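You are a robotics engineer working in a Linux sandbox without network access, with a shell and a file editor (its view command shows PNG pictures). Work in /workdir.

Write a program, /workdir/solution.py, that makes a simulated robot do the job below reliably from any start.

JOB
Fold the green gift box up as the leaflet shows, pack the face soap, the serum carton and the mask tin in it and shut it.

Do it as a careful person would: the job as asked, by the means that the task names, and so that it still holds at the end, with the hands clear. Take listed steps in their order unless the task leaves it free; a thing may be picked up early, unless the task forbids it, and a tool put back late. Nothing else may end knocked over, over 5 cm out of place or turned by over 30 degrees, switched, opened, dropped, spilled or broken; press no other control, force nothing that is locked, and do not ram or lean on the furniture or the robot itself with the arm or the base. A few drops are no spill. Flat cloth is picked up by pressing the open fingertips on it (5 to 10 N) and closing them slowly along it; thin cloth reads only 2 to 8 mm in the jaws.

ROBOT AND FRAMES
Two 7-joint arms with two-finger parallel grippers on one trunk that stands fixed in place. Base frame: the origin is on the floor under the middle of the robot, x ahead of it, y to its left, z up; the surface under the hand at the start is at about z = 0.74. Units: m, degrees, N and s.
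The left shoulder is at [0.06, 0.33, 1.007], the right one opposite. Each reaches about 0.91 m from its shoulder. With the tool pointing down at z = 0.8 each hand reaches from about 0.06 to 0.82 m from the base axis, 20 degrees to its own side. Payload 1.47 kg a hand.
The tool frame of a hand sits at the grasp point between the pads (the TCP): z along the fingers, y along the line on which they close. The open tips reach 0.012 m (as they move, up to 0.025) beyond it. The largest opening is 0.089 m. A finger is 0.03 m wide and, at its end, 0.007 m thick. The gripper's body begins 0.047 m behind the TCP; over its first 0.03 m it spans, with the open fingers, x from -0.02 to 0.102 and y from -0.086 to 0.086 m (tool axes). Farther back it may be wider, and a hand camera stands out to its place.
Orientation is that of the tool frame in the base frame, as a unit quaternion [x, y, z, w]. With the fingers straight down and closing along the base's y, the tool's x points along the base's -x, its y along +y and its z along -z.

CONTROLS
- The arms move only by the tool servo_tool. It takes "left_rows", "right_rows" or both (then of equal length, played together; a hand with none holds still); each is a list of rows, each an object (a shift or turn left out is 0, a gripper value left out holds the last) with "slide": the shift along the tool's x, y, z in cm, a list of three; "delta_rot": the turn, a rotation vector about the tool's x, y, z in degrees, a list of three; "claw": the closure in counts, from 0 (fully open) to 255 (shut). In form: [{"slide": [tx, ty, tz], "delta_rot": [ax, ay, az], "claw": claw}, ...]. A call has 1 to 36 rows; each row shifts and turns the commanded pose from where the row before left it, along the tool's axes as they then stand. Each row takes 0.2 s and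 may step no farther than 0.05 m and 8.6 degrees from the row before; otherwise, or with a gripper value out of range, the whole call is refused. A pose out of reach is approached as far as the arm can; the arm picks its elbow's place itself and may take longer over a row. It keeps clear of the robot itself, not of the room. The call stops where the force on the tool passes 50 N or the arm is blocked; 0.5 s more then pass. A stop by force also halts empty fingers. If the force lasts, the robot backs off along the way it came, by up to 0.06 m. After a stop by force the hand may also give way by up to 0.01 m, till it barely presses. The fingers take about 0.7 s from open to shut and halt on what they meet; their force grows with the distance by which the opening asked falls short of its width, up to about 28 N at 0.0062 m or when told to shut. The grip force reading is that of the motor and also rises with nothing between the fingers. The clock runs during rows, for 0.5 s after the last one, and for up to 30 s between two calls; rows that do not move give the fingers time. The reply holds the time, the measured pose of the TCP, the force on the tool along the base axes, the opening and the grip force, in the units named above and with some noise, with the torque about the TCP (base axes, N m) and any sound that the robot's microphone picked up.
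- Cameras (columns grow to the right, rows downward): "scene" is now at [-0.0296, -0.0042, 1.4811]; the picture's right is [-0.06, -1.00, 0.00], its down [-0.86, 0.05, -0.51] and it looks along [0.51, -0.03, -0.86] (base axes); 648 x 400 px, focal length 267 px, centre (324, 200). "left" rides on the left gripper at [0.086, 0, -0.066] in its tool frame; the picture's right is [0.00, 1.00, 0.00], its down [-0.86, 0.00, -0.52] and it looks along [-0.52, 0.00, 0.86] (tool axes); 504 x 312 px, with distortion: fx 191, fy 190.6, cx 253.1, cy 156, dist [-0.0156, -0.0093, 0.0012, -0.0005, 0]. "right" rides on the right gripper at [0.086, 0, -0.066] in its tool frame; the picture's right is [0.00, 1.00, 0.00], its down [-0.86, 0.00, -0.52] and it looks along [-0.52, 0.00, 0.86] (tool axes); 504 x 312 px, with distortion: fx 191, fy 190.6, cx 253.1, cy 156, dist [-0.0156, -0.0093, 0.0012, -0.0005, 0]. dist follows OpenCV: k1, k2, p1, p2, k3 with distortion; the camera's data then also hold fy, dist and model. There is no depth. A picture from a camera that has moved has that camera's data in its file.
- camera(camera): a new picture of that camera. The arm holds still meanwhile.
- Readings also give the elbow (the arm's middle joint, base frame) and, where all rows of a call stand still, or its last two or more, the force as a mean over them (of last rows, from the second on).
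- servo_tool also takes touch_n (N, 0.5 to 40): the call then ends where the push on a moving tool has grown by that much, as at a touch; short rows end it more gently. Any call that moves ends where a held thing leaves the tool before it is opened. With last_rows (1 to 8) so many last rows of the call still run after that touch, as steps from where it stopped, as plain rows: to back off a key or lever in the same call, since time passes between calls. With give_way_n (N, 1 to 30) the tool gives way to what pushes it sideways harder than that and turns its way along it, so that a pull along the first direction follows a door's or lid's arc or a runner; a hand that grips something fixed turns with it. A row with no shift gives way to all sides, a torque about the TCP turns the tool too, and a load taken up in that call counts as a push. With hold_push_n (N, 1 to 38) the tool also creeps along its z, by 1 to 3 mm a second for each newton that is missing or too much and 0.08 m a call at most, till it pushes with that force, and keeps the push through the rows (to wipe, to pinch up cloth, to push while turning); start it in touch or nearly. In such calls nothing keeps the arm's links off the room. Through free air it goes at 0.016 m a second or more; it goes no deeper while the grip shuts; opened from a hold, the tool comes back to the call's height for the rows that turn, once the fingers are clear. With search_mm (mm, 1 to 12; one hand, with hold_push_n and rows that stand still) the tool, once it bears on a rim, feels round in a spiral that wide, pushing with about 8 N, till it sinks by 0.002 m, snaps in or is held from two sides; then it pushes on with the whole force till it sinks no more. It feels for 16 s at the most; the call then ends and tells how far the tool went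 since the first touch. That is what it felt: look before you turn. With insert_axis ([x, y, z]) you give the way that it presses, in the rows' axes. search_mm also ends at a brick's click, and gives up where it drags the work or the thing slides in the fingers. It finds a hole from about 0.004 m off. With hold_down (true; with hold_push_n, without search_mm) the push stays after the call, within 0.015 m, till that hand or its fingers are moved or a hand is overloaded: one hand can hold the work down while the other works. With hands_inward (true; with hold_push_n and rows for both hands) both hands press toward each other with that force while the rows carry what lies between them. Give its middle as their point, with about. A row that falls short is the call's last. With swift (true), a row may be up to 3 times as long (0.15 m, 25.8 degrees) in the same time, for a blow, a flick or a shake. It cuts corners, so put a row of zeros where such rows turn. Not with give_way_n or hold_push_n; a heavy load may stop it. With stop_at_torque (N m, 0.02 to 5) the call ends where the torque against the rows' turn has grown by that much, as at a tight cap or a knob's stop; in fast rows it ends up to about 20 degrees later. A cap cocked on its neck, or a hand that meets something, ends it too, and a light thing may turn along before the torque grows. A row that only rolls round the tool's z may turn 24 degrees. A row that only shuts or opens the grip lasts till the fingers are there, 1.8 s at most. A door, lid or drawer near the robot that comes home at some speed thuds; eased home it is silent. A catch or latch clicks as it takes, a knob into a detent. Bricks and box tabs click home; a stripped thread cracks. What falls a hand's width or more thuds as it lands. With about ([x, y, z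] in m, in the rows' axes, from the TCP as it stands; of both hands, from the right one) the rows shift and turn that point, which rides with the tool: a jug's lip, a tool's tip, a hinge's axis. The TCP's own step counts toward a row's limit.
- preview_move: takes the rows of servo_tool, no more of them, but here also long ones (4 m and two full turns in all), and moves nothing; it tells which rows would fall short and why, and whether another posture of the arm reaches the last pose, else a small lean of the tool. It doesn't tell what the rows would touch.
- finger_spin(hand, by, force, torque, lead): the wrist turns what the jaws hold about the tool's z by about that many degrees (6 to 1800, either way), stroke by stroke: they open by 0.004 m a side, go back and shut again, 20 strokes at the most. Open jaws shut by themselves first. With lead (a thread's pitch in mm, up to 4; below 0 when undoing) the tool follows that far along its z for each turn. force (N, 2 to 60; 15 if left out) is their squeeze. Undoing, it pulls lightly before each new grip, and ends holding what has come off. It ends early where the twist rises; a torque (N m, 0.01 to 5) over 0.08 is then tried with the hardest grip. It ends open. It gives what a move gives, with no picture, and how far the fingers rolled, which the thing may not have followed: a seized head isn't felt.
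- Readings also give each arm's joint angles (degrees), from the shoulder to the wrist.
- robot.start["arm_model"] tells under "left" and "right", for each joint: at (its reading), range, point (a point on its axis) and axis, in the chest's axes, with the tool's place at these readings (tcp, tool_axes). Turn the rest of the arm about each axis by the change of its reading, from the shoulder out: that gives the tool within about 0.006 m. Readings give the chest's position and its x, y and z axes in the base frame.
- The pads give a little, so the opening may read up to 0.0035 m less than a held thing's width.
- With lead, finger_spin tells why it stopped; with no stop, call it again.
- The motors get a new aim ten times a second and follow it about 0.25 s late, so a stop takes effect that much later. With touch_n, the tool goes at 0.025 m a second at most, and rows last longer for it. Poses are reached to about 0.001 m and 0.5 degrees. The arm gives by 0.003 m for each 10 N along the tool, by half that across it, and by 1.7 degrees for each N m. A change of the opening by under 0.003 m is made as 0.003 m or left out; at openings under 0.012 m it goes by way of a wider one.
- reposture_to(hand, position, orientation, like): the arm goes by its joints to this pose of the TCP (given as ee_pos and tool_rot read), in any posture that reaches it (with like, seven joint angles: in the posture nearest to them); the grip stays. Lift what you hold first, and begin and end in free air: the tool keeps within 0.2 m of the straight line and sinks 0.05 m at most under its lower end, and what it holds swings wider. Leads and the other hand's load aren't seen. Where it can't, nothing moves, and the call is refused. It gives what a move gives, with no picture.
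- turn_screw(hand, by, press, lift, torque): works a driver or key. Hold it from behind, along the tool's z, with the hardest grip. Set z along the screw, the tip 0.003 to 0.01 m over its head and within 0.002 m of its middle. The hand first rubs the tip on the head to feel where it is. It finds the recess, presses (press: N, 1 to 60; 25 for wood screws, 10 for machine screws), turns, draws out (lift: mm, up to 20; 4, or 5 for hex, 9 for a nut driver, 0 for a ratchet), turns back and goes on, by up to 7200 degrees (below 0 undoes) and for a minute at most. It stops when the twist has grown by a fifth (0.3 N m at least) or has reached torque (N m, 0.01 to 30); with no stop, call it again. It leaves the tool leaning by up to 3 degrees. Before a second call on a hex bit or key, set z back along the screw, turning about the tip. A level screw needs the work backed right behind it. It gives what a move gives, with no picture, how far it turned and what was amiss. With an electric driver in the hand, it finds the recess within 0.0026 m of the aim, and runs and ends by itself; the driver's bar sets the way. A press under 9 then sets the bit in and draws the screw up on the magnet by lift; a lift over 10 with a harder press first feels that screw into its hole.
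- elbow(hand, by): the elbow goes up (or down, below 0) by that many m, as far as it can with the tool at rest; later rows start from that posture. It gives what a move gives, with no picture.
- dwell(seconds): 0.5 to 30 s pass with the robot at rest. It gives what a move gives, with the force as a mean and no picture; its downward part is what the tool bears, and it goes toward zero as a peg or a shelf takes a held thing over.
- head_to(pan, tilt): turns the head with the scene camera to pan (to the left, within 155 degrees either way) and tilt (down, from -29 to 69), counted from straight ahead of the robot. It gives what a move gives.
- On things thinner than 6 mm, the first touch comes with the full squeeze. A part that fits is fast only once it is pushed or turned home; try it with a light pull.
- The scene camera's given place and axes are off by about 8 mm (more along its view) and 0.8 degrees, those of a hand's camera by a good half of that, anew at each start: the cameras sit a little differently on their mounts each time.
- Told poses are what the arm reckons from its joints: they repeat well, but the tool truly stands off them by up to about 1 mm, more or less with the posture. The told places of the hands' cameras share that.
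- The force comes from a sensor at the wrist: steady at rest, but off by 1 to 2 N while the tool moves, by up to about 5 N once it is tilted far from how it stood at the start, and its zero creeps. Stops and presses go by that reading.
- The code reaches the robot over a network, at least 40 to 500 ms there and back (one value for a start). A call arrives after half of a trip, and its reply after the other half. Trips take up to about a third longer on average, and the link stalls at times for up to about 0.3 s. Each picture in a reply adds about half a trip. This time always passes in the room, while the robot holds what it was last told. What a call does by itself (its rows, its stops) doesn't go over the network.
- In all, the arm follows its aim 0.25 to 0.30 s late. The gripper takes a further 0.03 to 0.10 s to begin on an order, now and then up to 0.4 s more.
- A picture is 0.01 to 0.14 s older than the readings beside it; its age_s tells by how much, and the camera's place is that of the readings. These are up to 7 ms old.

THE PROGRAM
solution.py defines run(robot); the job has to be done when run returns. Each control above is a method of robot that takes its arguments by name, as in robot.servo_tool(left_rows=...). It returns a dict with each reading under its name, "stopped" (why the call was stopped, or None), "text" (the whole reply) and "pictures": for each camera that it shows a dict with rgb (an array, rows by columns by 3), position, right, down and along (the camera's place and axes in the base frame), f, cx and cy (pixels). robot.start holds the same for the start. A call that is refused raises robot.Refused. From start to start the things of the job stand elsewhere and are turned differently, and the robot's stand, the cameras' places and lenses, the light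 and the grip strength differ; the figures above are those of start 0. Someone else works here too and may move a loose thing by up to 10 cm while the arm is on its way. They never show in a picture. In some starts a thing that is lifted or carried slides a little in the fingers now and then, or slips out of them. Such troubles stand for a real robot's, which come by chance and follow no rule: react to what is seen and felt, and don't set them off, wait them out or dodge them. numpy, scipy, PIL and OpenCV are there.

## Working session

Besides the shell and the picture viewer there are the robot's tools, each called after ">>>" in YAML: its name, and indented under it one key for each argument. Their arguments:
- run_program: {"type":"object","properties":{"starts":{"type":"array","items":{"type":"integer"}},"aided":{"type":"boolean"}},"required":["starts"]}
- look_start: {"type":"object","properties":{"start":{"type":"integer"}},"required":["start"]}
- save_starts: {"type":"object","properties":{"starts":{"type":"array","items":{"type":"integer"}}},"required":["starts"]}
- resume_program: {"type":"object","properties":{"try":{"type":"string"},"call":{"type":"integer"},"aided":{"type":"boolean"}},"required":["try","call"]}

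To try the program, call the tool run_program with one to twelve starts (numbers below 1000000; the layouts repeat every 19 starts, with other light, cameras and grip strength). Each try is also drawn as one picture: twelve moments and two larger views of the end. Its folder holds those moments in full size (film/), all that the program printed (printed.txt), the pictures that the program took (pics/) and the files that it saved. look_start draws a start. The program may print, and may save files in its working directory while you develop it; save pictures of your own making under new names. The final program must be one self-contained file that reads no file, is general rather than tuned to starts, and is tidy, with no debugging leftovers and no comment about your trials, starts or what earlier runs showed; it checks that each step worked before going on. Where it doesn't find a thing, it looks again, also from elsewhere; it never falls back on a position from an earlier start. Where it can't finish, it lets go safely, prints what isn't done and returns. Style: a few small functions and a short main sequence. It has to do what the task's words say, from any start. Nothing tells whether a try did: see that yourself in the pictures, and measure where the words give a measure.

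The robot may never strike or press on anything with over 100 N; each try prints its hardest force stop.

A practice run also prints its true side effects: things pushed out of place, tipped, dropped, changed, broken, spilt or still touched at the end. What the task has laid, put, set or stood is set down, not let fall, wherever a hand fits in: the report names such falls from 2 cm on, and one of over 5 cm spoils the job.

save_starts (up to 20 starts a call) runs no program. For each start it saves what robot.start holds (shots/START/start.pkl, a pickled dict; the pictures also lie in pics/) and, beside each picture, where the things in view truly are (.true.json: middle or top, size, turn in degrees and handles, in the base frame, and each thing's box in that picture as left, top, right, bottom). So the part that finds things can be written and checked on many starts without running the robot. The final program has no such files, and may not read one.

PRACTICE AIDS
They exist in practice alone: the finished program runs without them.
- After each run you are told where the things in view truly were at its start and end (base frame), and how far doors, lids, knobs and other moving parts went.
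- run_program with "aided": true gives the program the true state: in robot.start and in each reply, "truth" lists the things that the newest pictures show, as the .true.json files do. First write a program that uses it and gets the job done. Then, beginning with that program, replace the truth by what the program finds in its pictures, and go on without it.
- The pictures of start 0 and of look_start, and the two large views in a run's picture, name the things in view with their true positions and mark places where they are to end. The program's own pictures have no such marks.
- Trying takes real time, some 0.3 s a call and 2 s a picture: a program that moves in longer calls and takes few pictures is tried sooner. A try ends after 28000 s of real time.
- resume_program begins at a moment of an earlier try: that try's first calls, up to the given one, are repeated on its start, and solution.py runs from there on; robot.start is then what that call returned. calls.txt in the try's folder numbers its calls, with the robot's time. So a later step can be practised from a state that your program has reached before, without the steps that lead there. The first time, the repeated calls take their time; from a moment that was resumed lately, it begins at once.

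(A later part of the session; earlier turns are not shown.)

```bash
cd /workdir; cat dev/p3_sight.py
```

```text
# ---------------------------------------------------------------- the box as the cameras see it

def blank_panels():
    """Each panel of the flat blank: its parent, a point on its crease, its way out, its outline."""
    def across(*half):
        return [*half, *[(-u, v) for u, v in reversed(half)]]

    panels = {
        "floor": (None, (0, 0), (0, 1), across((96.5, -86.6), (96.5, 86.6))),
        "front wall": ("floor", (0, -86.6), (0, -1), across((96, -137.5), (96, -86.6))),
        "wall top": ("front wall", (0, -137.5), (0, -1), across((92, -145.9), (92, -136))),
        "inner wall": ("wall top", (0, -144.4), (0, -1), across((88, -195), (92, -144.4))),
        "back wall": ("floor", (0, 86.6), (0, 1), across((96, 86.6), (96, 137.6))),
        "lid": ("back wall", (0, 137.6), (0, 1), across((92.1, 137.6), (92.1, 301))),
        "tuck": ("lid", (0, 301), (0, 1), across((87, 301), (77, 346)))}
    side = [(96.5, -83.2), (147.5, -83.2), (147.5, 83.2), (96.5, 83.2)]
    ear = [(99, 83.2), (146, 83.2), (146, 124), (136, 144), (99, 144)]
    wing = [(92.1, 142), (108, 150), (119.5, 163), (136, 191), (136, 280), (92.1, 296)]
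    for place, s in ("near", -1), ("far", 1):
        panels[f"{place} side"] = "floor", (96.5 * s, 0), (s, 0), np.multiply(side, (s, 1))
        panels[f"{place} wing"] = "lid", (92.1 * s, 0), (s, 0), np.multiply(wing, (s, 1))
        for end, t in ("front", -1), ("back", 1):
            panels[f"{place} {end} ear"] = f"{place} side", (0, 83.2 * t), (0, t), np.multiply(ear, (s, t))
    return panels


PANELS = blank_panels()


def panel_faces(folds, eye):
    """Outline of the face that each panel turns to `eye`, with the creases bent by `folds`."""
    poses, faces = {None: (np.eye(3), 1.5 * Z)}, {}
    for name, (parent, crease, out, outline) in PANELS.items():
        axes, origin = poses[parent]
        bend = turn(np.cross([*out, 0], Z), folds.get(name, 0))
        axes, origin = poses[name] = axes @ bend, origin + axes @ (np.eye(3) - bend)[:, :2] @ crease
        corners = outline @ axes[:, :2].T + origin
        faces[name] = corners + 1.5 * axes[:, 2] * np.sign((eye - corners[0]) @ axes[:, 2])
    return faces


class View:
    """A picture, with the error of its camera's mount: a shift and a turn in the camera's axes."""

    def __init__(self, picture, mount):
        self.picture, self.mount = picture, mount
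        self.eye = 1000 * np.array(picture["position"])
        self.rgb = cv2.GaussianBlur(np.asarray(picture["rgb"], np.float32), (0, 0), 0.6)
        red, green, blue = np.moveaxis(self.rgb / (self.rgb.sum(2, keepdims=True) + 10), 2, 0)
        self.greenness = self.rgb[..., 1] - self.rgb[..., 0]
        self.card = np.float32((green - red > 0.05) & (green > blue) & (self.greenness > 10))
        self.wood = np.float32((red - blue > 0.05) & (red > green) & (green > blue))

    def project(self, points):
        lens = self.picture
        axes = np.array([lens["right"], lens["down"], lens["along"]]).T
        seen = ((points - self.eye) @ axes - self.mount[:3]) @ turn(self.mount[3:6], 1)
        x, y = np.moveaxis(np.clip(seen[..., :2] / np.maximum(seen[..., 2:], 1), -1.7, 1.7), -1, 0)
        k1, k2, p1, p2, k3 = lens.get("dist", [0] * 5)
        r = x * x + y * y
        gain = 1 + k1 * r + k2 * r ** 2 + k3 * r ** 3
        x, y = (x * gain + 2 * p1 * x * y + p2 * (r + 2 * x * x),
                y * gain + 2 * p2 * x * y + p1 * (r + 2 * y * y))
        return np.stack([lens["f"] * x + lens["cx"], lens.get("fy", lens["f"]) * y + lens["cy"]], -1)


def sample(image, pixels):
    return map_coordinates(image, [pixels[..., 1], pixels[..., 0]], order=1)


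def table_grid(height, cell):
    """Points over the work area; rows run along the base's x, columns along its y."""
    x, y = np.meshgrid(np.arange(50, 950, cell), np.arange(-600, 800, cell), indexing="ij")
    return np.dstack([x, y, np.full(x.shape, height)])


def rim_points(corners, spacing=6):
    """Points along an outline and the direction of the edge at each."""
    points, directions = [], []
    for a, b in zip(corners, np.roll(corners, -1, 0)):
        length = np.linalg.norm(b - a)
        for along in np.arange(spacing / 2, length - 2, spacing):
            points.append(a + (b - a) * along / length)
            directions.append((b - a) / length)
    return np.array(points), np.array(directions)


def box_area(view, frame, folds):
    """The pixels that the box covers."""
    area = np.zeros(view.card.shape, np.float32)
    for face in panel_faces(folds, frame.from_base(view.eye)).values():
        cv2.fillPoly(area, [np.int32(np.round(16 * view.project(frame.to_base(face))))], 1, shift=4)
    return area


def box_border(view, frame, folds):
    """Points on the border of the box's silhouette and their outward normals in the picture."""
    points, normals = [], []
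    for name, face in panel_faces(folds, frame.from_base(view.eye)).items():
        if name in ("wall top", "inner wall") and 0 < folds.get("front wall", 0) < 80:
            continue   # until the front wall is locked, its upper creases rest at any angle
        rim, directions = rim_points(face)
        pixels = view.project(frame.to_base(rim))
        normal = (view.project(frame.to_base(rim + directions)) - pixels)[:, ::-1] * (1, -1)
        normal *= np.sign(np.sum(normal * (pixels - pixels.mean(0)), 1, keepdims=True))
        points.append(rim)
        normals.append(normal / (np.linalg.norm(normal, axis=1, keepdims=True) + 1e-9))
    area, points, normals = box_area(view, frame, folds), np.vstack(points), np.vstack(normals)
    pixels = view.project(frame.to_base(points))
    outer = np.all([sample(area, pixels + gap * normals) < 0.1 for gap in (2, 3.5)], 0)
    return points[outer], normals[outer]


def find_border(view, frame, folds, span):
    """Border points of the model with the pixels, within `span`, where card meets table."""
    points, normals = box_border(view, frame, folds)
    pixels = view.project(frame.to_base(points))
    offsets = np.arange(-span, span + 0.01, 0.125)[:, None, None]
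    drop = (sample(view.greenness, pixels + (offsets - 0.8) * normals)
            - sample(view.greenness, pixels + (offsets + 0.8) * normals))
    drop *= (sample(view.card, pixels + (offsets - 2) * normals) > 0.7)
    drop *= (sample(view.wood, pixels + (offsets + 2.5) * normals) > 0.7)
    weight = np.maximum(drop - 0.6 * drop.max(0), 0)[..., None]
    found = drop.max(0) > 12
    edge = pixels + normals * (weight * offsets).sum(0) / (weight.sum(0) + 1e-9)
    return points[found], normals[found], edge[found]


def fit_box(views, frame, folds, spans, mounts=()):
    """Fits the box's place, and the given camera mounts, to the views.

    Returns the frame and how many border points agree with it.
    """
    def unpack(x):
        for mount, values in zip(mounts, x[3:].reshape(-1, 7)):
            mount[:] = values
        return Frame(*x[:2], frame.origin[2], x[2])

    def misses(x):
        box = unpack(x)
        return np.concatenate([np.sum((view.project(box.to_base(points)) - edge) * normals, 1) + view.mount[6]
                               for view, (points, normals, edge) in zip(views, borders)])

    x = np.concatenate([frame.origin[:2], [frame.yaw], *mounts])
    trust = np.concatenate([[0.01] * 3, *[[0.1] * 3 + [1] * 4] * len(mounts)])
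    for span in spans:
        borders = [find_border(view, unpack(x), folds, span) for view in views]
        prior = np.concatenate([x[:3], np.zeros(len(x) - 3)])
        x = least_squares(lambda x: np.append(misses(x), trust * (x - prior)), x,
                          loss="cauchy", f_scale=max(0.4, span / 5), diff_step=1e-5).x
    return unpack(x), np.sum(np.abs(misses(x)) < 0.8)


def measure_fold(view, frame, folds, name):
    """The angle of a crease that suits the picture best; the expected one where it makes no odds."""
    def agreement(angle):
        area = box_area(view, frame, {**folds, name: angle})
        return np.sum(area * (view.card - view.wood)) - 0.25 * abs(angle - folds[name])

    return max(range(0, 101, 2), key=agreement)


def left_behind(view, frame, before, after, margin):
    """Above zero if a third of the place that a fold should have cleared still shows card."""
    cleared = box_area(view, frame, before) > cv2.dilate(box_area(view, frame, after), np.ones((margin, margin)))
    return np.sum((2 * view.card - view.wood)[cleared]) - 2


def search_box(view, frame, folds, cell=4):
    """Where on the table the box's silhouette, as seen at `frame`, matches the picture best."""
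    grid = table_grid(frame.origin[2], cell)
    seen = sample(view.card - view.wood, view.project(grid))
    area = box_area(view, frame, folds)
    x, y = np.meshgrid(np.arange(-320, 321, cell), np.arange(-320, 421, cell), indexing="ij")
    best = []
    for yaw in np.arange(-50, 51, 2.5):
        points = frame.to_base(np.dstack([x, y, 0 * x]) @ turn(Z, yaw))
        shape = sample(area, view.project(points))
        shape = 2 * shape - cv2.dilate(shape, np.ones((9, 9)))
        score = cv2.filter2D(seen, -1, shape, anchor=(320 // cell, 320 // cell), borderType=cv2.BORDER_CONSTANT)
        best.append((score.max(), *grid.reshape(-1, 3)[score.argmax()], yaw))
    return Frame(*max(best)[1:])


def free_place(view, frame, folds, room, wish, cell=5):
    """The place nearest to `wish` at which the rectangle `room` (u, u, v, v) is bare table."""
    grid = table_grid(frame.origin[2], cell)
    box = cv2.dilate(box_area(view, frame, folds), np.ones((7, 7)))
    taken = np.float32(sample(np.maximum(view.wood, box), view.project(grid)) < 0.5)
    near, far, right, left = np.array(room) // cell
    blocked = cv2.boxFilter(taken, -1, (left - right, far - near), anchor=(-right, -near), normalize=False)
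    cost = blocked + 0.5 * np.abs(grid[..., :2] - wish).sum(2)
    return Frame(*grid.reshape(-1, 3)[cost.argmin()], 0)


def find_good(view, frame, good, cell=2):
    """The middle of a good in the box frame and the turn of its long side from v, or None."""
    u, v = np.meshgrid(np.arange(-220, 260, cell), np.arange(-460, 200, cell), indexing="ij")
    pixels = view.project(frame.to_base(np.dstack([u, v, np.full(u.shape, good.level)])))
    rgb = np.dstack([sample(view.rgb[..., i], pixels) for i in range(3)]) + 1
    bright = rgb[..., 1] > np.median(rgb[..., 1][sample(view.wood, pixels) > 0.5])
    rgb = np.log(rgb / np.median(rgb[bright & (rgb.min(2) > 0.8 * rgb.max(2))], 0))
    hue = rgb[..., ::2] - rgb[..., 1:2]
    mask = np.uint8((np.linalg.norm(hue - good.hue, axis=2) < good.hue_spread) & (rgb[..., 1] > -0.9))
    mask = cv2.morphologyEx(mask, cv2.MORPH_OPEN, np.ones((3, 3)))
    mask = cv2.morphologyEx(mask, cv2.MORPH_CLOSE, np.ones((5, 5)))
    mask = cv2.morphologyEx(binary_fill_holes(mask).astype(np.uint8), cv2.MORPH_OPEN, np.ones((7, 7)))
    _, labels, stats, _ = cv2.connectedComponentsWithStats(mask)
    areas = stats[1:, cv2.CC_STAT_AREA] * cell ** 2
    if not len(areas) or areas.max() < good.area:
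        return None
    points = np.dstack([u, v])[labels == 1 + areas.argmax()]
    long_side = np.linalg.eigh(np.cov(points.T))[1][:, 1]
    yaw = (np.degrees(np.arctan2(long_side[1], long_side[0])) % 180 - 90) * (good.length > good.width)
    return points.mean(0), yaw
```

```bash
cd /workdir; cat dev/p4_job.py
```

```text
class Workplace:
    """The arms, the cameras and what is known of the box: its frame (the arms') and its folds."""

    def __init__(self, robot):
        self.robot, self.folds = robot, {}
        self.arms = Arms(robot, Frame(420, 0, 740, 0))
        self.mounts = {camera: np.zeros(7) for camera in ("scene", *SIDE)}
        self.scene = None

    def view(self, camera):
        return View(self.robot.camera(camera=camera)["pictures"][camera], self.mounts[camera])

    def locate(self):
        """Finds the box anew, with the hands' cameras too if need be. Returns how far it has moved."""
        known, self.scene = self.arms.frame, self.view("scene")
        views, guesses = [self.scene], (known, search_box(self.scene, known, self.folds))
        for camera in (*SIDE, None):
            frame, agreeing = max((fit_box(views, guess, self.folds, (4, 2, 1.5)) for guess in guesses),
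                                  key=lambda fit: fit[1])
            if agreeing >= 30:
                self.arms.frame = frame
                return frame.gap(known)
            if camera:
                views.append(self.view(camera))
        raise Setback("the box is not to be seen")

    def hold(self, hand, spot, push):
        """Holds the box down at `spot` and makes sure of where it then lies."""
        self.arms.approach(hand, spot)
        self.locate()
        self.arms.approach(hand, spot)
        self.arms.press(hand, spot, np.array(push, float))
        if self.locate() > 12:
            raise Setback("the box has moved")

    def find(self, good):
        self.locate()
        seen = find_good(self.scene, self.arms.frame, good)
        if not seen:
            self.robot.head_to(**GAZE["tray"])
            seen = find_good(self.view("scene"), self.arms.frame, good)
            self.robot.head_to(**GAZE["box"])
        if not seen:
            raise Setback(f"the {good.name} is not to be seen")
        return seen

    def is_packed(self, good):
        seen = find_good(self.scene, self.arms.frame, good)
        return bool(seen) and all(np.abs(seen[0] - good.slot) < (17, 9)) and abs(seen[1]) < 15

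    def expect(self, hand, folds):
        """Notes new folds and returns their check, by the hand's camera now and the head's later."""
        before, self.folds = self.folds, {**self.folds, **folds}
        close = left_behind(self.view(hand), self.arms.frame, before, self.folds, 11)

        def check():
            failed = close + left_behind(self.scene, self.arms.frame, before, self.folds, 3) > 0
            if failed:
                self.folds = before
            return not failed

        return check

    def measure(self, panel):
        self.folds[panel] = measure_fold(self.scene, self.arms.frame, self.folds, panel)
        return self.folds[panel]


def attempt(work, name, step, *args, tries=4):
    """Runs a step until its check passes. A step returns that check; the hands go aside for it."""
    for _ in range(tries):
        try:
            check = step(work, *args)
            work.arms.park()
            work.locate()
            if check():
                return
            print(f"{name}: not done yet")
        except (Setback, work.robot.Refused) as setback:
            print(f"{name}: {setback}")
            with suppress(Setback, work.robot.Refused):
                work.arms.park()
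    raise Unfinished(name)


# ---------------------------------------------------------------- finding and squaring the blank

def survey(work):
    """Finds the blank, the table's height and, from views all round, the errors of the cameras."""
    arms = work.arms
    work.robot.head_to(**GAZE["box"])
    arms.park()
    work.mounts = {camera: np.zeros(7) for camera in work.mounts}
    scene = work.view("scene")
    blank = search_box(scene, Frame(420, 150, arms.frame.origin[2], 0), {})
    arms.frame = Frame(*blank.origin, 0)
    arms.approach("left", waypoint(30 * Z, lean=-10))
    arms.go("left", [waypoint(30 * Z, lean=-10)])
    if not arms.go("left", [waypoint(-30 * Z, lean=-10)], step=2.5, touch_n=3):
        raise Setback("no table under the hand")
    height = blank.origin[2] + arms.where("left")[2] - tip_height(tool_axes(0, -10, 0)) - 3
    arms.go("left", [waypoint(100 * Z)])
    views = []
    for yaw in 0, 90, 180:
        arms.move({hand: [waypoint((0, 150 * s - 30, 150), yaw * s, -8 * s)] for hand, s in SIDE.items()})
        views += [work.view(hand) for hand in SIDE]
    arms.park()
    scene = work.view("scene")
    blank = search_box(scene, Frame(*blank.origin[:2], height, 0), {})
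    blank = fit_box(views, blank, {}, (25, 12, 6))[0]
    blank = fit_box(views, blank, {}, (6, 3, 2), [work.mounts[hand] for hand in SIDE])[0]
    arms.frame, agreeing = fit_box(views + [scene], blank, {}, (12, 6, 3, 2), list(work.mounts.values()))
    return lambda: agreeing > 400


def square_blank(work):
    """Slides the blank between two fingers until it lies square to the robot, with room all round."""
    arms = work.arms
    goal = free_place(work.scene, arms.frame, {}, (-175, 220, -240, 150), (420, 150))
    nooks = {"left": waypoint((102, 308.5, 0), 45), "right": waypoint((-105, -156.5, 0), -135)}

    def off_nook(hand, z=0):
        return shifted(nooks[hand], (10 * SIDE[hand], 10 * SIDE[hand], z))

    def carried(nook, frame):
        return waypoint(arms.frame.from_base(frame.to_base(nook[:3])), nook[3] + frame.yaw - arms.frame.yaw)

    for hand in SIDE:
        arms.approach(hand, off_nook(hand))
    work.locate()
    arms.move({hand: [off_nook(hand, 100)] for hand in SIDE})
    for hand in SIDE:
        nooks[hand][2] = arms.feel_table(hand, off_nook(hand))
    arms.move({hand: [off_nook(hand), nook] for hand, nook in nooks.items()}, step=4)
    way = np.linspace([*arms.frame.origin, arms.frame.yaw], [*goal.origin, goal.yaw], 25)
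    arms.move({hand: [carried(nook, Frame(*at)) for at in way] for hand, nook in nooks.items()})
    arms.frame = goal
    arms.move({hand: [off_nook(hand)] for hand in SIDE})
    return lambda: arms.frame.gap(goal) < 20


# ---------------------------------------------------------------- side walls, ears and front wall

def lift_flap(arms, hand, crease, out, length, yaw, lean=0, twice=True):
    """Raises a flap off the table by pushing hard on its cut edge while going up.

    Returns a function that gives waypoints for the finger's inner corner at a distance
    outward from the crease and a height, tilted outward and leaning sideways.
    """
    crease, out, push = np.array([*crease, 0.0]), np.array([*out, 0.0]), 18

    def finger(reach, z, tilt=-4, lean=lean):
        angles = yaw, lean - tilt * out[1], tilt * out[0]
        axes = tool_axes(*angles)
        corner = FINGER_HALF[0] * axes[:, 0] * np.sign(axes[:, 0] @ out) + FINGER_HALF[1] * abs(axes[2, 1]) * Z
        return waypoint(crease + reach * out + z * Z + corner, *angles)

    def arc(angle, share, lower=0):
        cos, sin = cos_sin(angle)
        return finger(length * cos - bite * share, table + length * sin - lower)

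    arms.approach(hand, finger(length + 9, 0))
    unloaded, bite = arms.force(hand), 0.7 * push
    table = arms.feel_table(hand, finger(length + 9, 0)) - 0.75
    for _ in range(4):
        arms.go(hand, [arc(0, 1)] * 3, step=4)
        offset = (arms.where(hand) - finger(length, 0))[:3] @ out
        missing = push - (arms.force(hand) - unloaded) @ out
        if offset < -7:   # no edge there: the flap stands up already
            break
        if missing < 2:
            crease, bite = crease + offset * out, bite + offset
            break
        bite += 0.8 * missing
    top = ((30, 0.8), (35, 0.7)) if twice else ((30, 0.7), (36, 0.5))
    arms.go(hand, [arc(*at) for at in ((4, 1), (8, 1), (13, 1), (18, 1), (24, 0.9), *top)])
    if twice:   # the flap now stays a little raised, so the finger gets well under its edge
        arms.go(hand, [arc(25, 0.5), arc(15, 0), finger(length + 3, 6), finger(length + 3, 1.5)], step=8)
        lower = length * cos_sin(10)[1] + table - 1.5
        arms.go(hand, [arc(*at, lower) for at in ((10, 1), (10, 1), (15, 1), (20, 1), (26, 0.9), (32, 0.8),
                                                   (38, 0.6), (45, 0.4))], step=6)
    return finger


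def fold_side(work, place, s):
    """Folds a side wall right down on to the floor, from where it springs back upright."""
    arms, (hand, holder) = work.arms, tuple(SIDE)[::s]
    work.hold(holder, waypoint((-12 * s, -10 * s, 3), -90 * s, 35 * s), (8 * s, 0, -33))
    finger = lift_flap(arms, hand, (96.5 * s, 25 * s), (s, 0), 51, 0)
    lean = -25 * s
    arms.go(hand, [finger(20, 35, 8, lean / 2), finger(0, 37, 20, lean), finger(-15, 34, 20, lean)], step=8)
    arms.go(hand, [finger(*at, 0, lean) for at in ((-30, 30), (-40, 17), (-44, 8), (-44, 8), (-30, 34),
                                                   (-10, 40), (-30, 30), (-44, 8), (-44, 8))], step=12)
    arms.wait(4)
    arms.go(hand, [finger(-38, 35, 0, lean), finger(-10, 55, 20, lean), finger(20, 70, 20, lean)], step=20)
    return work.expect(hand, {f"{place} side": 90, f"{place} front ear": -38, f"{place} back ear": -38})


def fold_ear(work, place, s, end, t):
    """Sweeps an ear round, low down, until it lies along its side wall; it springs back square."""
    arms, (hand, holder) = work.arms, tuple(SIDE)[::t]

    def finger(inward, onward, z=14, tilt=0):
        return waypoint((s * (96.5 - inward), t * (83.2 + onward), z), 90 * t - 90, -25 * t, -tilt * s)

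    work.hold(holder, waypoint((0, -52 * t, 3), -90 * t, 35 * t), (0, 0, -20))
    arms.approach(hand, finger(-68, 45, tilt=16))
    arms.go(hand, [finger(-68, 45, tilt=16)])
    arms.go(hand, [finger(-20, 48, tilt=6)] + [finger(*at) for at in (
        (0, 45), (25, 32), (42, 5), (46, -20), (42, -33), (32, -37), (32, -37))], step=15)
    arms.wait(1.5)
    arms.go(hand, [finger(46, -25), finger(44, 0), finger(42, 25), finger(42, 35, 90)], step=25)
    return work.expect(hand, {f"{place} {end} ear": 88})


def raise_front(work):
    """Raises the front wall and bends the inner wall over the ears, to set the three creases."""
    arms = work.arms
    work.hold("left", waypoint((0, 55, 3), 90, -35), (0, -4, -30))
    finger = lift_flap(arms, "right", (0, -138), (0, -1), 57, -90, twice=False)
    over = ((-112, 62, 30), (-97, 76, 30), (-72, 80, 28), (-55, 70, 22), (-47, 54, 15), (-47, 42, 15), (-50, 33, 15))
    back = ((-45, 55, 15), (-50, 85, 25), (-90, 115, 35), (-170, 110, 45))
    arms.go("right", [finger(30, 35, 5), finger(15, 38, 15)]
            + [waypoint((0, v, z), -180, lean) for v, z, lean in over], step=15)
    arms.go("right", [waypoint((0, v, z), -180, lean) for v, z, lean in back], step=20)
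    return work.expect("right", {"front wall": 46, "wall top": 15, "inner wall": 48})


def squeeze(width, z=16):
    """The right hand's jaws, upright astride the front wall."""
    return [waypoint((45, -82.7, z), -180, width=width)] * 3


def roll_front(arms):
    """Takes the front wall astride and squeezes it round the ears."""
    def jaws(v, z, lean, width=50):   # (v, z) is the tip of the inner finger
        cos, sin = cos_sin(lean)
        return waypoint((45, v - width / 2 * cos, z - width / 2 * sin), -180, lean, 0, width)

    def closing(width):
        lean = np.interp(width, [18, 22.4, 28.5, 37.3, 47.4], [0, 10, 20, 30, 40])
        cos, sin = cos_sin(lean)
        return jaws(-88.5 + width * cos, 18 + width * sin, lean, width)

    arms.approach("right", jaws(-150, 100, 50))
    arms.go("right", [jaws(-135, 66, 50)])
    arms.go("right", [jaws(*at) for at in ((-116, 72, 50), (-100, 77, 50), (-83, 78, 50), (-68, 76, 50),
                                           (-56, 70, 50), (-53, 60, 45), (-51, 51, 41))], step=10)
    arms.go("right", [closing(width) for width in np.repeat(np.arange(46.5, 24, -3.5), 2)])
    for lift in 14, 17, 20:   # the inner wall's edge catches on the floor unless the wall is drawn up
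        arms.go("right", squeeze(25, 8) + squeeze(0, 8) * 2)
        arms.go("right", squeeze(0, lift), step=2)
        if arms.width("right") < 14:
            return
        arms.go("right", squeeze(25, lift))
    raise Setback("the inner wall sticks")


def press_tabs(arms):
    """The left hand bears on the wall's top; the tabs creep home as the right one squeezes and eases."""
    ridge, here = waypoint((-52, -81, 47), 10, -35, -9), arms.where("left")
    arms.go("left", [here, shifted(here, 4 * Z), shifted(here, 90 * Z),
                     shifted(ridge, (-5, 100, 83)), shifted(ridge, 53 * Z), shifted(ridge, 21 * Z)])
    arms.go("right", squeeze(13))
    arms.go("left", [ridge] * 3, step=3)
    for turns in range(7):
        arms.go("right", squeeze(0) * 2 + squeeze(13))
        if arms.clicks >= 2 and turns >= 3:
            break
        missing = max(0, 35 - arms.force("left")[2])
        arms.go("left", [shifted(arms.aim("left"), -Z * min(4, missing * COMPLIANCE[2]))] * 3)
    arms.go("left", [shifted(ridge, 53 * Z), shifted(ridge, (-5, 100, 83))])
    arms.go("right", squeeze(30) + [shifted(squeeze(30)[0], 85 * Z)])


def lock_front(work):
    """Rolls the front wall over the ears and locks it: each of its two tabs clicks."""
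    if work.arms.clicks < 2:
        work.hold("left", waypoint((0, 55, 3), 90, -35), (0, -4, -30))
        roll_front(work.arms)
        press_tabs(work.arms)
    work.folds.update({"front wall": 90, "wall top": 90, "inner wall": 90})
    return lambda: work.arms.clicks >= 2


def slide_box(work):
    """Draws the box by its front wall toward the tray, so that both hands reach the lid."""
    arms, grip = work.arms, waypoint((0, -83, 28), width=34)
    goal = free_place(work.scene, arms.frame, work.folds, (-100, 100, -105, 150), (arms.frame.origin[0], 20))
    arms.approach("right", grip)
    work.locate()
    arms.go("right", [shifted(grip, 72 * Z), grip] + [waypoint(grip[:3])] * 4)
    arms.frame = goal
    arms.go("right", [waypoint(grip[:3])], step=15)
    arms.go("right", [grip] * 3 + [shifted(grip, 72 * Z)])
    return lambda: arms.frame.gap(goal) < 30


# ---------------------------------------------------------------- back wall and lid

BACK_CREASE, LID_CREASE = (86.6, 1.5), (86.6, 52.4)   # (v, z) with the back wall upright
ON_FLOOR = waypoint((0, -20, 3), -90, 35)             # where the right hand holds the box's floor down
ON_LID = waypoint((-25, 205, 3), 0, 35)               # and the flat lid


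def about(crease, radius, angle):
    """A point in the middle plane of the box, `angle` up from the v axis about a crease (v, z)."""
    return np.array([0, *(crease + radius * np.array(cos_sin(angle)))])


def by_tuck(angle, bend, width=0, off=22):
    """Jaws round the tuck, which they hold bent by `bend`, with the lid raised by `angle`."""
    lean = 1.08 * angle + bend - 90
    point = about(BACK_CREASE, 214.4, angle) - off * tool_axes(0, lean, 0)[:, 2]
    return waypoint(point, 0, lean, 0, width)


def swing_lid(work, bend, start, top, seconds):
    """Grips the tuck and swings lid and back wall up by it; they spring part of the way back."""
    arms = work.arms
    arms.go("left", [by_tuck(start, bend)] * 4)
    if arms.width("left") < 1.5:
        raise Setback("the fingers missed the tuck")
    arms.go("left", [by_tuck(angle, bend) for angle in np.linspace(start, top, 30)[1:]])
    arms.wait(seconds)
    arms.go("left", [by_tuck(angle, bend) for angle in np.linspace(top, 42, 18)[1:]])
    arms.go("left", [by_tuck(42, bend, 30)] * 3 + [by_tuck(42, bend, 30, 90)])
    work.folds["back wall"] = 32
    return lambda: work.measure("back wall") > 18


def fold_back(work):
    """Lifts the tuck's edge enough for a finger to get under it, and folds the back wall upright."""
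    arms = work.arms
    work.hold("right", ON_LID, (0, 8, -33))
    finger = lift_flap(arms, "left", (0, 301), (0, 1), 45, 90, twice=False)
    arms.go("left", [finger(60, 35)], step=10)
    arms.park()
    work.folds.update({"back wall": 0, "tuck": 20})
    work.hold("right", ON_FLOOR, (0, 0, -20))
    jaws = by_tuck(0, 40, 26)
    arms.approach("left", shifted(jaws, 60 * Y), 150)
    arms.go("left", [shifted(jaws, (0, 60, 10))])
    arms.go("left", [shifted(jaws, 60 * Y), jaws], step=6)
    return swing_lid(work, bend=40, start=0, top=96, seconds=1)


def lay_lid_down(work):
    """Presses the lid flat for a while, because its flaps need the table under them to be folded."""
    spot = waypoint((0, 150, 3), 0, -20)
    work.hold("right", ON_FLOOR, (0, 0, -20))
    work.arms.approach("left", spot, 190)
    work.arms.go("left", [shifted(spot, 10 * Z)], step=15)
    work.arms.press("left", spot, -20 * Z)
    work.arms.wait(25)
    work.folds["back wall"] = 0
    return lambda: work.measure("back wall") < 6


def bend_flap(arms, hand, finger, length, angle, lean, seconds):
    """Bends a lifted flap on to `angle`, holds it there and lets it spring back."""
    def at(angle):
        cos, sin = cos_sin(angle)
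        return finger(0.78 * length * cos + 1.5 * sin, 1.5 + 0.78 * length * sin - 1.5 * cos, 10, lean)

    arms.go(hand, [finger(0.45 * length, 0.63 * length, 4, 0.6 * lean), at(90)], step=8)
    arms.go(hand, [at(angle) for angle in np.linspace(100, angle, 5)] + [at(angle)] * 2, step=10)
    arms.wait(seconds)
    loaded = arms.force(hand)
    arms.go(hand, [at(angle - 25), finger(0, length + 6, 10, lean)] + [finger(10, length + 50, 10, lean)] * 3, step=20)
    if np.linalg.norm(loaded - arms.force(hand)) < 1.5:
        raise Setback("the flap's spring was not felt")


def fold_wing(work, place, s):
    """Folds a wing right over: it must stay at square or beyond to get past the side wall."""
    arms, (hand, holder) = work.arms, tuple(SIDE)[::s]
    work.hold(holder, waypoint((-25 * s, 230 - 25 * s, 3), 90 - 90 * s, 35 * s), (8 * s, 0, -33))
    finger = lift_flap(arms, hand, (92 * s, 230 + 25 * s), (s, 0), 44, 90 * s - 90, -8 * s)
    bend_flap(arms, hand, finger, 44, 165, -20 * s, 12)
    return work.expect(hand, {f"{place} wing": 95})


def fold_tuck(work):
    """Folds the tuck just past square: its spring against the front wall keeps the box shut."""
    work.hold("right", ON_LID, (0, 8, -33))
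    finger = lift_flap(work.arms, "left", (0, 301), (0, 1), 45, 90)
    bend_flap(work.arms, "left", finger, 45, 100, 0, 0.5)
    return work.expect("left", {"tuck": 53})


def raise_back(work):
    """Raises the back wall again; it stays up far enough to be pushed from behind."""
    work.hold("right", ON_FLOOR, (0, 0, -20))
    start = min(work.measure("back wall"), 30)
    work.arms.go("left", [by_tuck(start, 52, 40, 130), by_tuck(start, 52, 40)])
    return swing_lid(work, bend=52, start=start, top=86, seconds=10)


# ---------------------------------------------------------------- packing and shutting

def pack(work, good):
    """Takes a good from wherever it lies and sets it down in its slot."""
    arms = work.arms

    def over(place, yaw, z, width=0):
        return waypoint((*place, z), yaw - 90, width=width)

    opening = good.width + 22
    place, yaw = work.find(good)
    arms.approach("right", over(place + (70, 0), yaw, 0, opening))
    place, yaw = work.find(good)
    arms.go("right", [over(place, yaw, 72, opening)])
    if arms.go("right", [over(place, yaw, 8, opening)], step=5, touch_n=5):
        raise Setback("the fingers landed on something")
    arms.go("right", [over(place, yaw, 8)] * 5 + [over(place, yaw, 72), over(good.slot, 0, 72)], step=25)
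    if arms.width("right") < 15:
        raise Setback(f"the {good.name} is not in the hand")
    origin = arms.frame.to_base((*place, 0))
    work.locate()
    arms.go("right", [over(good.slot, 0, 72)])
    if arms.lower("right") > 22:   # it met something: put it back and take it afresh
        arms.go("right", [over(good.slot, 0, 72), over(arms.frame.from_base(origin)[:2], yaw, 72)])
        arms.lower("right")
    arms.release("right")
    return lambda: work.is_packed(good)


def astride(rise):
    """Open jaws: one fingertip on the lid, which stands open by `rise`, the other behind the back wall."""
    lean = min(rise + 9, 35)
    span = about((0, 0), FULL_OPENING, 180 - lean)
    z = LID_CREASE[1] + 1.6 + (-1.5 - span[1]) * np.tan(np.radians(rise))
    return waypoint((0, LID_CREASE[0] + 1.5, z) + span * (0, 0.5, -0.5), 0, -lean, 0, FULL_OPENING)


def push_lid_over(arms, lid_is_bent):
    """Pushes the back wall upright, so that the wings pass the ears, and the lid over the box."""
    def pusher(point, lean):
        return waypoint(point + FINGER_HALF[1] * tool_axes(0, lean, 0)[:, 1], 0, lean)

    def behind_lid(angle):
        return pusher(about(BACK_CREASE, 190, angle), np.interp(angle, [50, 90], [-60, -40]))

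    def on_lid(rise):
        point = about(LID_CREASE, 130, 180 - rise) + about((0, 0), 1.5, 90 - rise)
        return pusher(point, np.interp(rise, [20, 90], [-25, -40]))

    def behind_wall(angle):
        lean = min(135 - angle, 68)
        point = about(BACK_CREASE, 44, angle) + about((0, 0), FULL_OPENING / 2, 180 - lean) + 4 * Y
        return waypoint(point, 0, -lean, 0, FULL_OPENING)

    if lid_is_bent:   # a push on the lid would then bend its soft crease and leave the back wall behind
        behind, over = [behind_wall(50)], [behind_wall(angle) for angle in range(55, 91, 5)]
    else:
        behind, over = [behind_lid(angle) for angle in np.linspace(19, 90, 8)], map(on_lid, (80, 70, 60, 50))
    arms.approach("left", shifted(behind[0], 80 * Y), 150)
    arms.go("left", [shifted(behind[0], 80 * Y), *behind])
    if arms.go("left", list(over), step=15, touch_n=15):
        raise Setback("a wing has caught")


def shut_lid(work):
    """One hand pushes the lid down and backs the box while the other guides the tuck in."""
    arms, lid_is_bent = work.arms, work.folds.get("lid", 0) > 0
    sprung_back = {"back wall": 50, "lid": 53, "tuck": 45}

    def on_tuck(rise, angle, radius=32):
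        point = about(about(LID_CREASE, 163.4, 180 - rise)[1:], radius, 180 - rise + angle)
        return waypoint(point - FINGER_HALF[1] * tool_axes(0, 50, 0)[:, 1] - 1.5 * Y, -180, 50)

    def check():
        shut = work.measure("lid") > 84
        if not shut:
            work.folds.update(sprung_back)
        return shut

    in_front = waypoint((0, -155, 90), -180, 50)
    work.hold("right", waypoint((0, -75, 52), -180, 50), (0, 0, -10))
    push_lid_over(arms, lid_is_bent)
    work.folds.update(sprung_back)
    # The rear finger comes down with some room; the push on the tuck then slides the box against it.
    arms.frame = Frame(*arms.frame.to_base(7 * Y), arms.frame.yaw)
    rises = (32, 32, 26, 21) if lid_is_bent else (50, 44, 38, 32, 26, 21)
    arms.go("left", [astride(rises[0])] * 3, step=12)
    here = arms.where("right")
    arms.go("right", [here, shifted(here, 12 * Z), in_front], step=15)
    arms.go("left", [astride(rise) for rise in rises[1:]], step=10)
    arms.go("right", [on_tuck(21, 5, 45)] + [on_tuck(21, angle) for angle in (25, 45, 65, 85, 108, 108)], step=8)
    entry = (19, 108, 32), (17, 108, 31), (15, 107, 30), (13.5, 106, 27), (12, 104, 23)
    arms.move({"left": [astride(at[0]) for at in entry], "right": [on_tuck(*at) for at in entry]})
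    arms.go("right", [in_front], step=15)
    if arms.go("left", [astride(rise) for rise in (9, 6, 3, 0, -1.5)], step=2, touch_n=9):
        raise Setback("the tuck has not gone in")
    arms.wait(10)
    work.folds.update({"back wall": 88, "lid": 92, "tuck": 88})
    return check


# ---------------------------------------------------------------- the job

def steps(work):
    """The steps in the leaflet's order, each as a name, a function and its arguments."""
    yield "finding the blank", survey
    yield "squaring the blank", square_blank
    ends = ("near", -1), ("far", 1)
    for place, s in ends:
        yield f"folding the {place} side", fold_side, place, s
    for end, t in ("back", 1), ("front", -1):
        for place, s in ends:
            yield f"folding the {place} {end} ear", fold_ear, place, s, end, t
    yield "raising the front wall", raise_front
    yield "locking the front wall", lock_front
    yield "bringing the box to the tray", slide_box
    yield "folding the back wall", fold_back
    yield "laying the lid down", lay_lid_down
    for place, s in ends:
        yield f"folding the {place} wing", fold_wing, place, s
    yield "folding the tuck", fold_tuck
    yield "raising the back wall", raise_back
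    for good in GOODS * 2:   # the second round is for a good that has been moved meanwhile
        if not work.is_packed(good):
            yield f"packing the {good.name}", pack, good
    yield "shutting the lid", shut_lid


def run(robot):
    work = Workplace(robot)
    try:
        for step in steps(work):
            attempt(work, *step)
    except Unfinished as step:
        print(f"Not done: {step}, and all that follows it.")
```

```bash
cd /workdir; cat dev/hook.py; cat dev/mk2.sh; ls runs/073_start39 runs/073_start39/pics | tail -40; cat runs/073_start39/printed.txt; tail -70 runs/073_start39/calls.txt | cut -c1-200
```

```text
# ------------------------------------------------ DEV HOOK
import pickle, time, json, sys
WATCH=globals().get('WATCH',('wall',))
DRY=globals().get('DRY',False)
np.set_printoptions(suppress=True,linewidth=200)
LOG=open('log.txt','w'); G={'n':0,'T':{},'step':''}; DUMP=[]
def log(*a): print(*[np.round(x,1) if isinstance(x,(np.ndarray,float)) else x for x in a],file=LOG); LOG.flush()
KEYS=('time','left_','right_','chest','head','left joints','right joints','stops so far')
SHORT={'left side':'near side','right side':'far side','left back ear':'near back ear','right back ear':'far back ear','left front ear':'near front ear','right front ear':'far front ear','left lid wing':'near wing','right lid wing':'far wing','lid flap':'tuck'}
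def tnote(r):
    T={}
    for t in r.get('truth',[]) or []:
        n=t['name'].replace('green gift box ',''); T[SHORT.get(n,n)]=t
    G['T'].update(T); return T
def tframe(T):
    g=T.get('green gift box')
    if not g: return None
    ax=[np.array(T[n]['axis'])*s for n,s in (('back wall',1),('front wall',-1),('lid',1)) if n in T and 'axis' in T[n]]
    yaw=np.degrees(np.arctan2(*np.mean(ax,0)[1::-1])) if ax else g['yaw']
    return Frame(*np.array(g['centre'][:2])*1000,740,np.clip(yaw,g['yaw']-.5,g['yaw']+.5))
def tfolds(T): return {k:t['now'] for k,t in T.items() if 'now' in t}
class Spy:
    def __init__(s,r): s.r=r; s.start=r.start; s.Refused=r.Refused; tnote(r.start)
    def __getattr__(s,k):
        def f(**kw):
            r=getattr(s.r,k)(**kw); G['n']+=1; T=tnote(r)
            if k=='camera':
                G['now']=T
                if kw['camera']!='scene' and sys._getframe(2).f_code.co_name not in ('survey','locate','<listcomp>'): log('  v',G['n'],(lambda t:t and np.array([*t.origin[:2],t.yaw]))(tframe(T)),{k:round(v) for k,v in tfolds(T).items() if any(w in k for w in WATCH)})
                if not DRY: DUMP.append(dict(n=G['n'],step=G['step'],cam=kw['camera'],pic={a:(cv2.imencode('.png',b)[1] if a=='rgb' else b) for a,b in r['pictures'][kw['camera']].items()},T=T,folds=dict(G['work'].folds),frame=(*G['work'].arms.frame.origin,G['work'].arms.frame.yaw),mount=G['work'].mounts[kw['camera']].copy(),
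                    hands={h:(r.get(h+'_ee_pos'),r.get(h+'_tool_rot'),r.get(h+'_width')) for h in SIDE}))
            extra=' | '.join(l for l in r['text'].split('\n') if l and not l.startswith(KEYS))
            if extra and k not in ('camera',) and extra!='taken' and 'held thing left' not in extra and 'as was asked' not in extra or 'heard' in extra: log('  !',G['n'],extra[:150])
            G['last']=(k,kw)
            return r
        return f
_note=Arms.note
def note(s,r,*a):
    _note(s,r,*a); k,kw=G['last']
    for h in SIDE:
        F=s.force(h); e=(s.measured(h)[0]-s.command[h][0])@s.frame.axes
        if h+'_rows' in kw or kw.get('hand')==h: log('   m',G['n'],h[0].upper(),s.where(h)[:3],'e',e,'F',F,'w',s.width(h),'q',*[int(a) for a in r[h+'_joint angles']])
        if np.linalg.norm(F)<2 and np.linalg.norm(e)>6: log('  ! off',G['n'],h,e)
Arms.note=note
_locate=Workplace.locate
def locate(s):
    if DRY:
        s.robot.camera(camera='scene'); return 0
    known=s.arms.frame
    try: moved=_locate(s)
    except Setback:
        if not TRUTH: raise
        log('  ! locate failed'); moved=0
    t=tframe(G['now']); f=s.arms.frame
    F=tfolds(G['now']); ch={k:round(v) for k,v in F.items() if abs(v-G.setdefault('F',{}).get(k,0))>1.5}; G['F'].update({k:F[k] for k in ch})
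    if t:
        log('  c',G['n'],'true',np.array([*t.origin[:2],t.yaw]),'err',np.array([*(f.origin-t.origin)[:2],f.yaw-t.yaw]),ch or '')
        if TRUTH: s.arms.frame=t; moved=np.linalg.norm(t.origin-known.origin)+2*abs(t.yaw-known.yaw)
    else: log('  c',G['n'],np.array([*f.origin,f.yaw]),ch or '')
    return moved
Workplace.locate=locate
_fg=find_good
def find_good(v,fr,good,*a):
    r=_fg(v,fr,good,*a); t=G['now'].get(good.name); tf=tframe(G['now'])
    tr=None if t is None else np.array([*fr.from_base(np.array(t['centre'])*1000),(t['yaw']-fr.yaw)%180-90,t.get('tilt',0)])
    log('  g',G['n'],good.name[:5],None if r is None else np.array([*r[0],r[1]]),'true',tr); return r
_lb=left_behind
def left_behind(v,fr,b,a,m):
    r=_lb(v,fr,b,a,m); G['lb']=G.get('lb',[])+[int(r)]
    if m==3: log('  k',G['n'],G.pop('lb'))
    return r
_mf=measure_fold
def measure_fold(v,fr,f,name):
    r=_mf(v,fr,f,name); log('  k',G['n'],name,r,'true',tfolds(G['T']).get(name)); return r
_attempt=attempt
def attempt(work,name,*a,**k):
    G['step']=name; log('STEP',name,G['n']); _attempt(work,name,*a,**k)
_print=print
def print(*a,**k):
    _print(*a,**k)
    if 'file' not in k: log('  ! PRINT',*a)
_init=Workplace.__init__
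def init(s,r): _init(s,r); G['work']=s
Workplace.__init__=init
_steps=steps
def NOMINAL(st):
    n=st[0].replace('folding the ','')
    if n=='back wall': return {'tuck':20,'back wall':30}
    if n.startswith('laying'): return {'back wall':0}
    if n in PANELS: return {n:95 if 'wing' in n else 53 if n=='tuck' else 89}
    return {'raising the front wall':{'front wall':46,'wall top':40,'inner wall':20},'locking the front wall':{'front wall':90,'wall top':90,'inner wall':90},'raising the back wall':{'back wall':25}}.get(n,{})
_view=Workplace.view
if DRY: Workplace.view=lambda s,c:None
def steps(w):
    on=not FROM
    if FROM:
        w.scene=w.view('scene'); w.arms.frame=tframe(G['T']); [w.folds.update(NOMINAL(st)) for st in __import__('itertools').takewhile(lambda st:not st[0].startswith(FROM),_steps(w))]; w.folds.update({k:v for k,v in tfolds(G['T']).items() if k!='lid' or v>20}); w.arms.clicks=2*(w.folds.get('inner wall',0)>90)
        if MOUNTS: w.mounts.update({k:np.array((v+[0])[:7],float) for k,v in MOUNTS.items()})
        w.locate()
    for st in _steps(w):
        on=on or st[0].startswith(FROM)
        if TO and st[0].startswith(TO): return
        if on: yield st
        if on and st[1] is survey: log('MOUNTS',json.dumps({k:np.round(v,2).tolist() for k,v in w.mounts.items()}),'z',w.arms.frame.origin[2])
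_run=run
def run(robot):
    try: _run(Spy(robot))
    finally:
        if not DRY: pickle.dump(DUMP,open('dump.pkl','wb'))
def TT(work,tag):
    work.robot.camera(camera='scene'); t=G['now']; log('  k',G['n'],tag,{k:v for k,v in tfolds(t).items() if k in('back wall','lid','tuck')},[t[k]['centre'] for k in ('green gift box',) if k in t],'FR',work.arms.force('right'),'FL',work.arms.force('left'))
# sh mk2.sh "TRUTH=1;FROM='';TO=''"
cd /workdir/dev; cat p1_base.py p2_arms.py p3_sight.py p4_job.py > main.py; (cat main.py; echo "TRUTH=1;FROM=TO='';MOUNTS=None"; echo "$1"; cat hook.py) > ../solution.py
350_scene.json
350_scene.png
352_scene.json
352_scene.png
359_scene.json
359_scene.png
372_left.json
372_left.png
377_scene.json
377_scene.png
379_scene.json
379_scene.png
386_scene.json
386_scene.png
399_left.json
399_left.png
403_scene.json
403_scene.png
405_scene.json
405_scene.png
411_scene.json
411_scene.png
421_scene.json
421_scene.png
422_scene.json
422_scene.png
424_scene.json
424_scene.png
430_scene.json
430_scene.png
432_scene.json
432_scene.png
438_scene.json
438_scene.png
440_scene.json
440_scene.png
446_scene.json
446_scene.png
448_scene.json
448_scene.png
packing the face soap: the fingers landed on something
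packing the face soap: the fingers landed on something
packing the face soap: the fingers landed on something
packing the face soap: the fingers landed on something
Not done: packing the face soap, and all that follows it.
349 773.9 s servo_tool
350 775.2 s servo_tool
351 775.3 s camera
352 780.8 s servo_tool
353 782.5 s servo_tool
354 784.3 s servo_tool
355 785.6 s servo_tool
356 787.9 s servo_tool
357 789.9 s servo_tool
358 791.8 s servo_tool
359 794.4 s servo_tool
360 795.9 s servo_tool
361 798.2 s servo_tool
362 799.3 s dwell
363 801.3 s servo_tool
364 801.5 s camera
365 809.6 s servo_tool
366 810.5 s reposture_to
367 811.4 s reposture_to
368 811.5 s camera
369 815.2 s servo_tool
370 815.4 s camera
371 817.3 s servo_tool
372 818.9 s servo_tool
373 821.0 s servo_tool
374 822.3 s servo_tool
375 823.5 s servo_tool
376 823.7 s camera
377 826.9 s servo_tool
378 828.7 s servo_tool
379 835.2 s servo_tool
380 845.8 s dwell
381 849.9 s servo_tool
382 852.5 s servo_tool
383 856.4 s servo_tool
384 857.3 s reposture_to
385 858.3 s reposture_to
386 858.5 s camera
387 859.7 s camera
388 863.1 s servo_tool
389 863.3 s camera
390 865.4 s servo_tool
391 868.4 s servo_tool
392 871.9 s servo_tool
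393 872.7 s reposture_to
394 873.7 s reposture_to
395 873.8 s camera
396 876.5 s servo_tool
397 876.6 s camera
398 878.6 s servo_tool
399 881.4 s servo_tool
400 884.5 s servo_tool
401 885.4 s reposture_to
402 886.3 s reposture_to
403 886.4 s camera
404 889.1 s servo_tool
405 889.2 s camera
406 891.2 s servo_tool
407 894.1 s servo_tool
408 897.2 s servo_tool
409 898.0 s reposture_to
410 899.0 s reposture_to
411 899.1 s camera
412 901.8 s servo_tool
413 901.9 s camera
414 904.3 s servo_tool
415 907.2 s servo_tool
416 910.2 s servo_tool
417 911.1 s reposture_to
418 912.1 s reposture_to
```

```bash
cd /workdir; cat dev/ends.py; python3 dev/ends.py 073
```

```text
"""montage of the last picture before shutting and the last picture of all, for each run"""
import sys,glob,json,re,numpy as np,cv2
from PIL import Image
T=[]
for R in sorted(sum([glob.glob(f'/workdir/runs/{a}*') for a in sys.argv[1:]],[])):
    P=sorted(glob.glob(R+'/pics/*_scene.png'),key=lambda p:int(re.search(r'(\d+)_scene',p)[1]))
    ims=[np.array(Image.open(p).convert('RGB'))[130:290,230:500].copy() for p in (P[-4],P[-1])]
    cv2.putText(ims[0],R.split('start')[1],(4,16),0,.6,(255,255,0),2); T.append(np.hstack(ims))
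    print(R[14:],open(R+'/calls.txt').read().split('\n')[-2][:16],open(R+'/printed.txt').read().strip().replace('\n',' | ')[:300])
T+=[T[0]*0]*(len(T)%2)
Image.fromarray(np.vstack([np.hstack(T[i:i+2]) for i in range(0,len(T),2)])).save('/workdir/tmp/a.png')
073_start38 453 1034.0 s cam packing the serum carton: the serum carton is not in the hand
073_start39 418 912.1 s repo packing the face soap: the fingers landed on something | packing the face soap: the fingers landed on something | packing the face soap: the fingers landed on something | packing the face soap: the fingers landed on something | Not done: packing the face soap, and all that follows it.
073_start41 463 993.5 s came folding the near side: stopped in row 3 (left hand): the force on the tool passed its limit at 50 N (the readings are from after the stop); the commanded pose is now the measured one
073_start42 447 1088.0 s cam 
073_start44 463 1089.3 s cam packing the serum carton: the serum carton is not in the hand
073_start45 463 1045.7 s cam folding the far side: stopped in row 7 (right hand): the force on the tool passed its limit at 50 N (the readings are from after the stop); the commanded pose is now the measured one
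```

View /workdir/tmp/a.png

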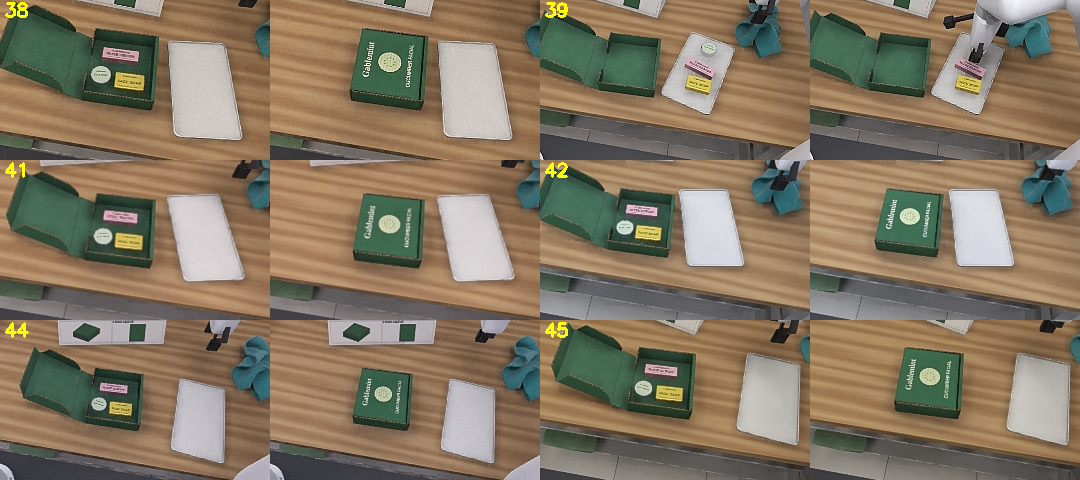

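```bash
cd /workdir; python3 -c "
from PIL import Image
import numpy as np
ims=[Image.open(f'runs/073_start39/pics/{n}_scene.png').convert('RGB').crop((300,130,500,290)).resize((600,480),Image.LANCZOS) for n in (421,424,430,448)]
W=Image.new('RGB',(1200,960))
for i,m in enumerate(ims): W.paste(m,(600*(i%2),480*(i//2)))
W.save('tmp/b.png')"
```

```text
(no output)
```

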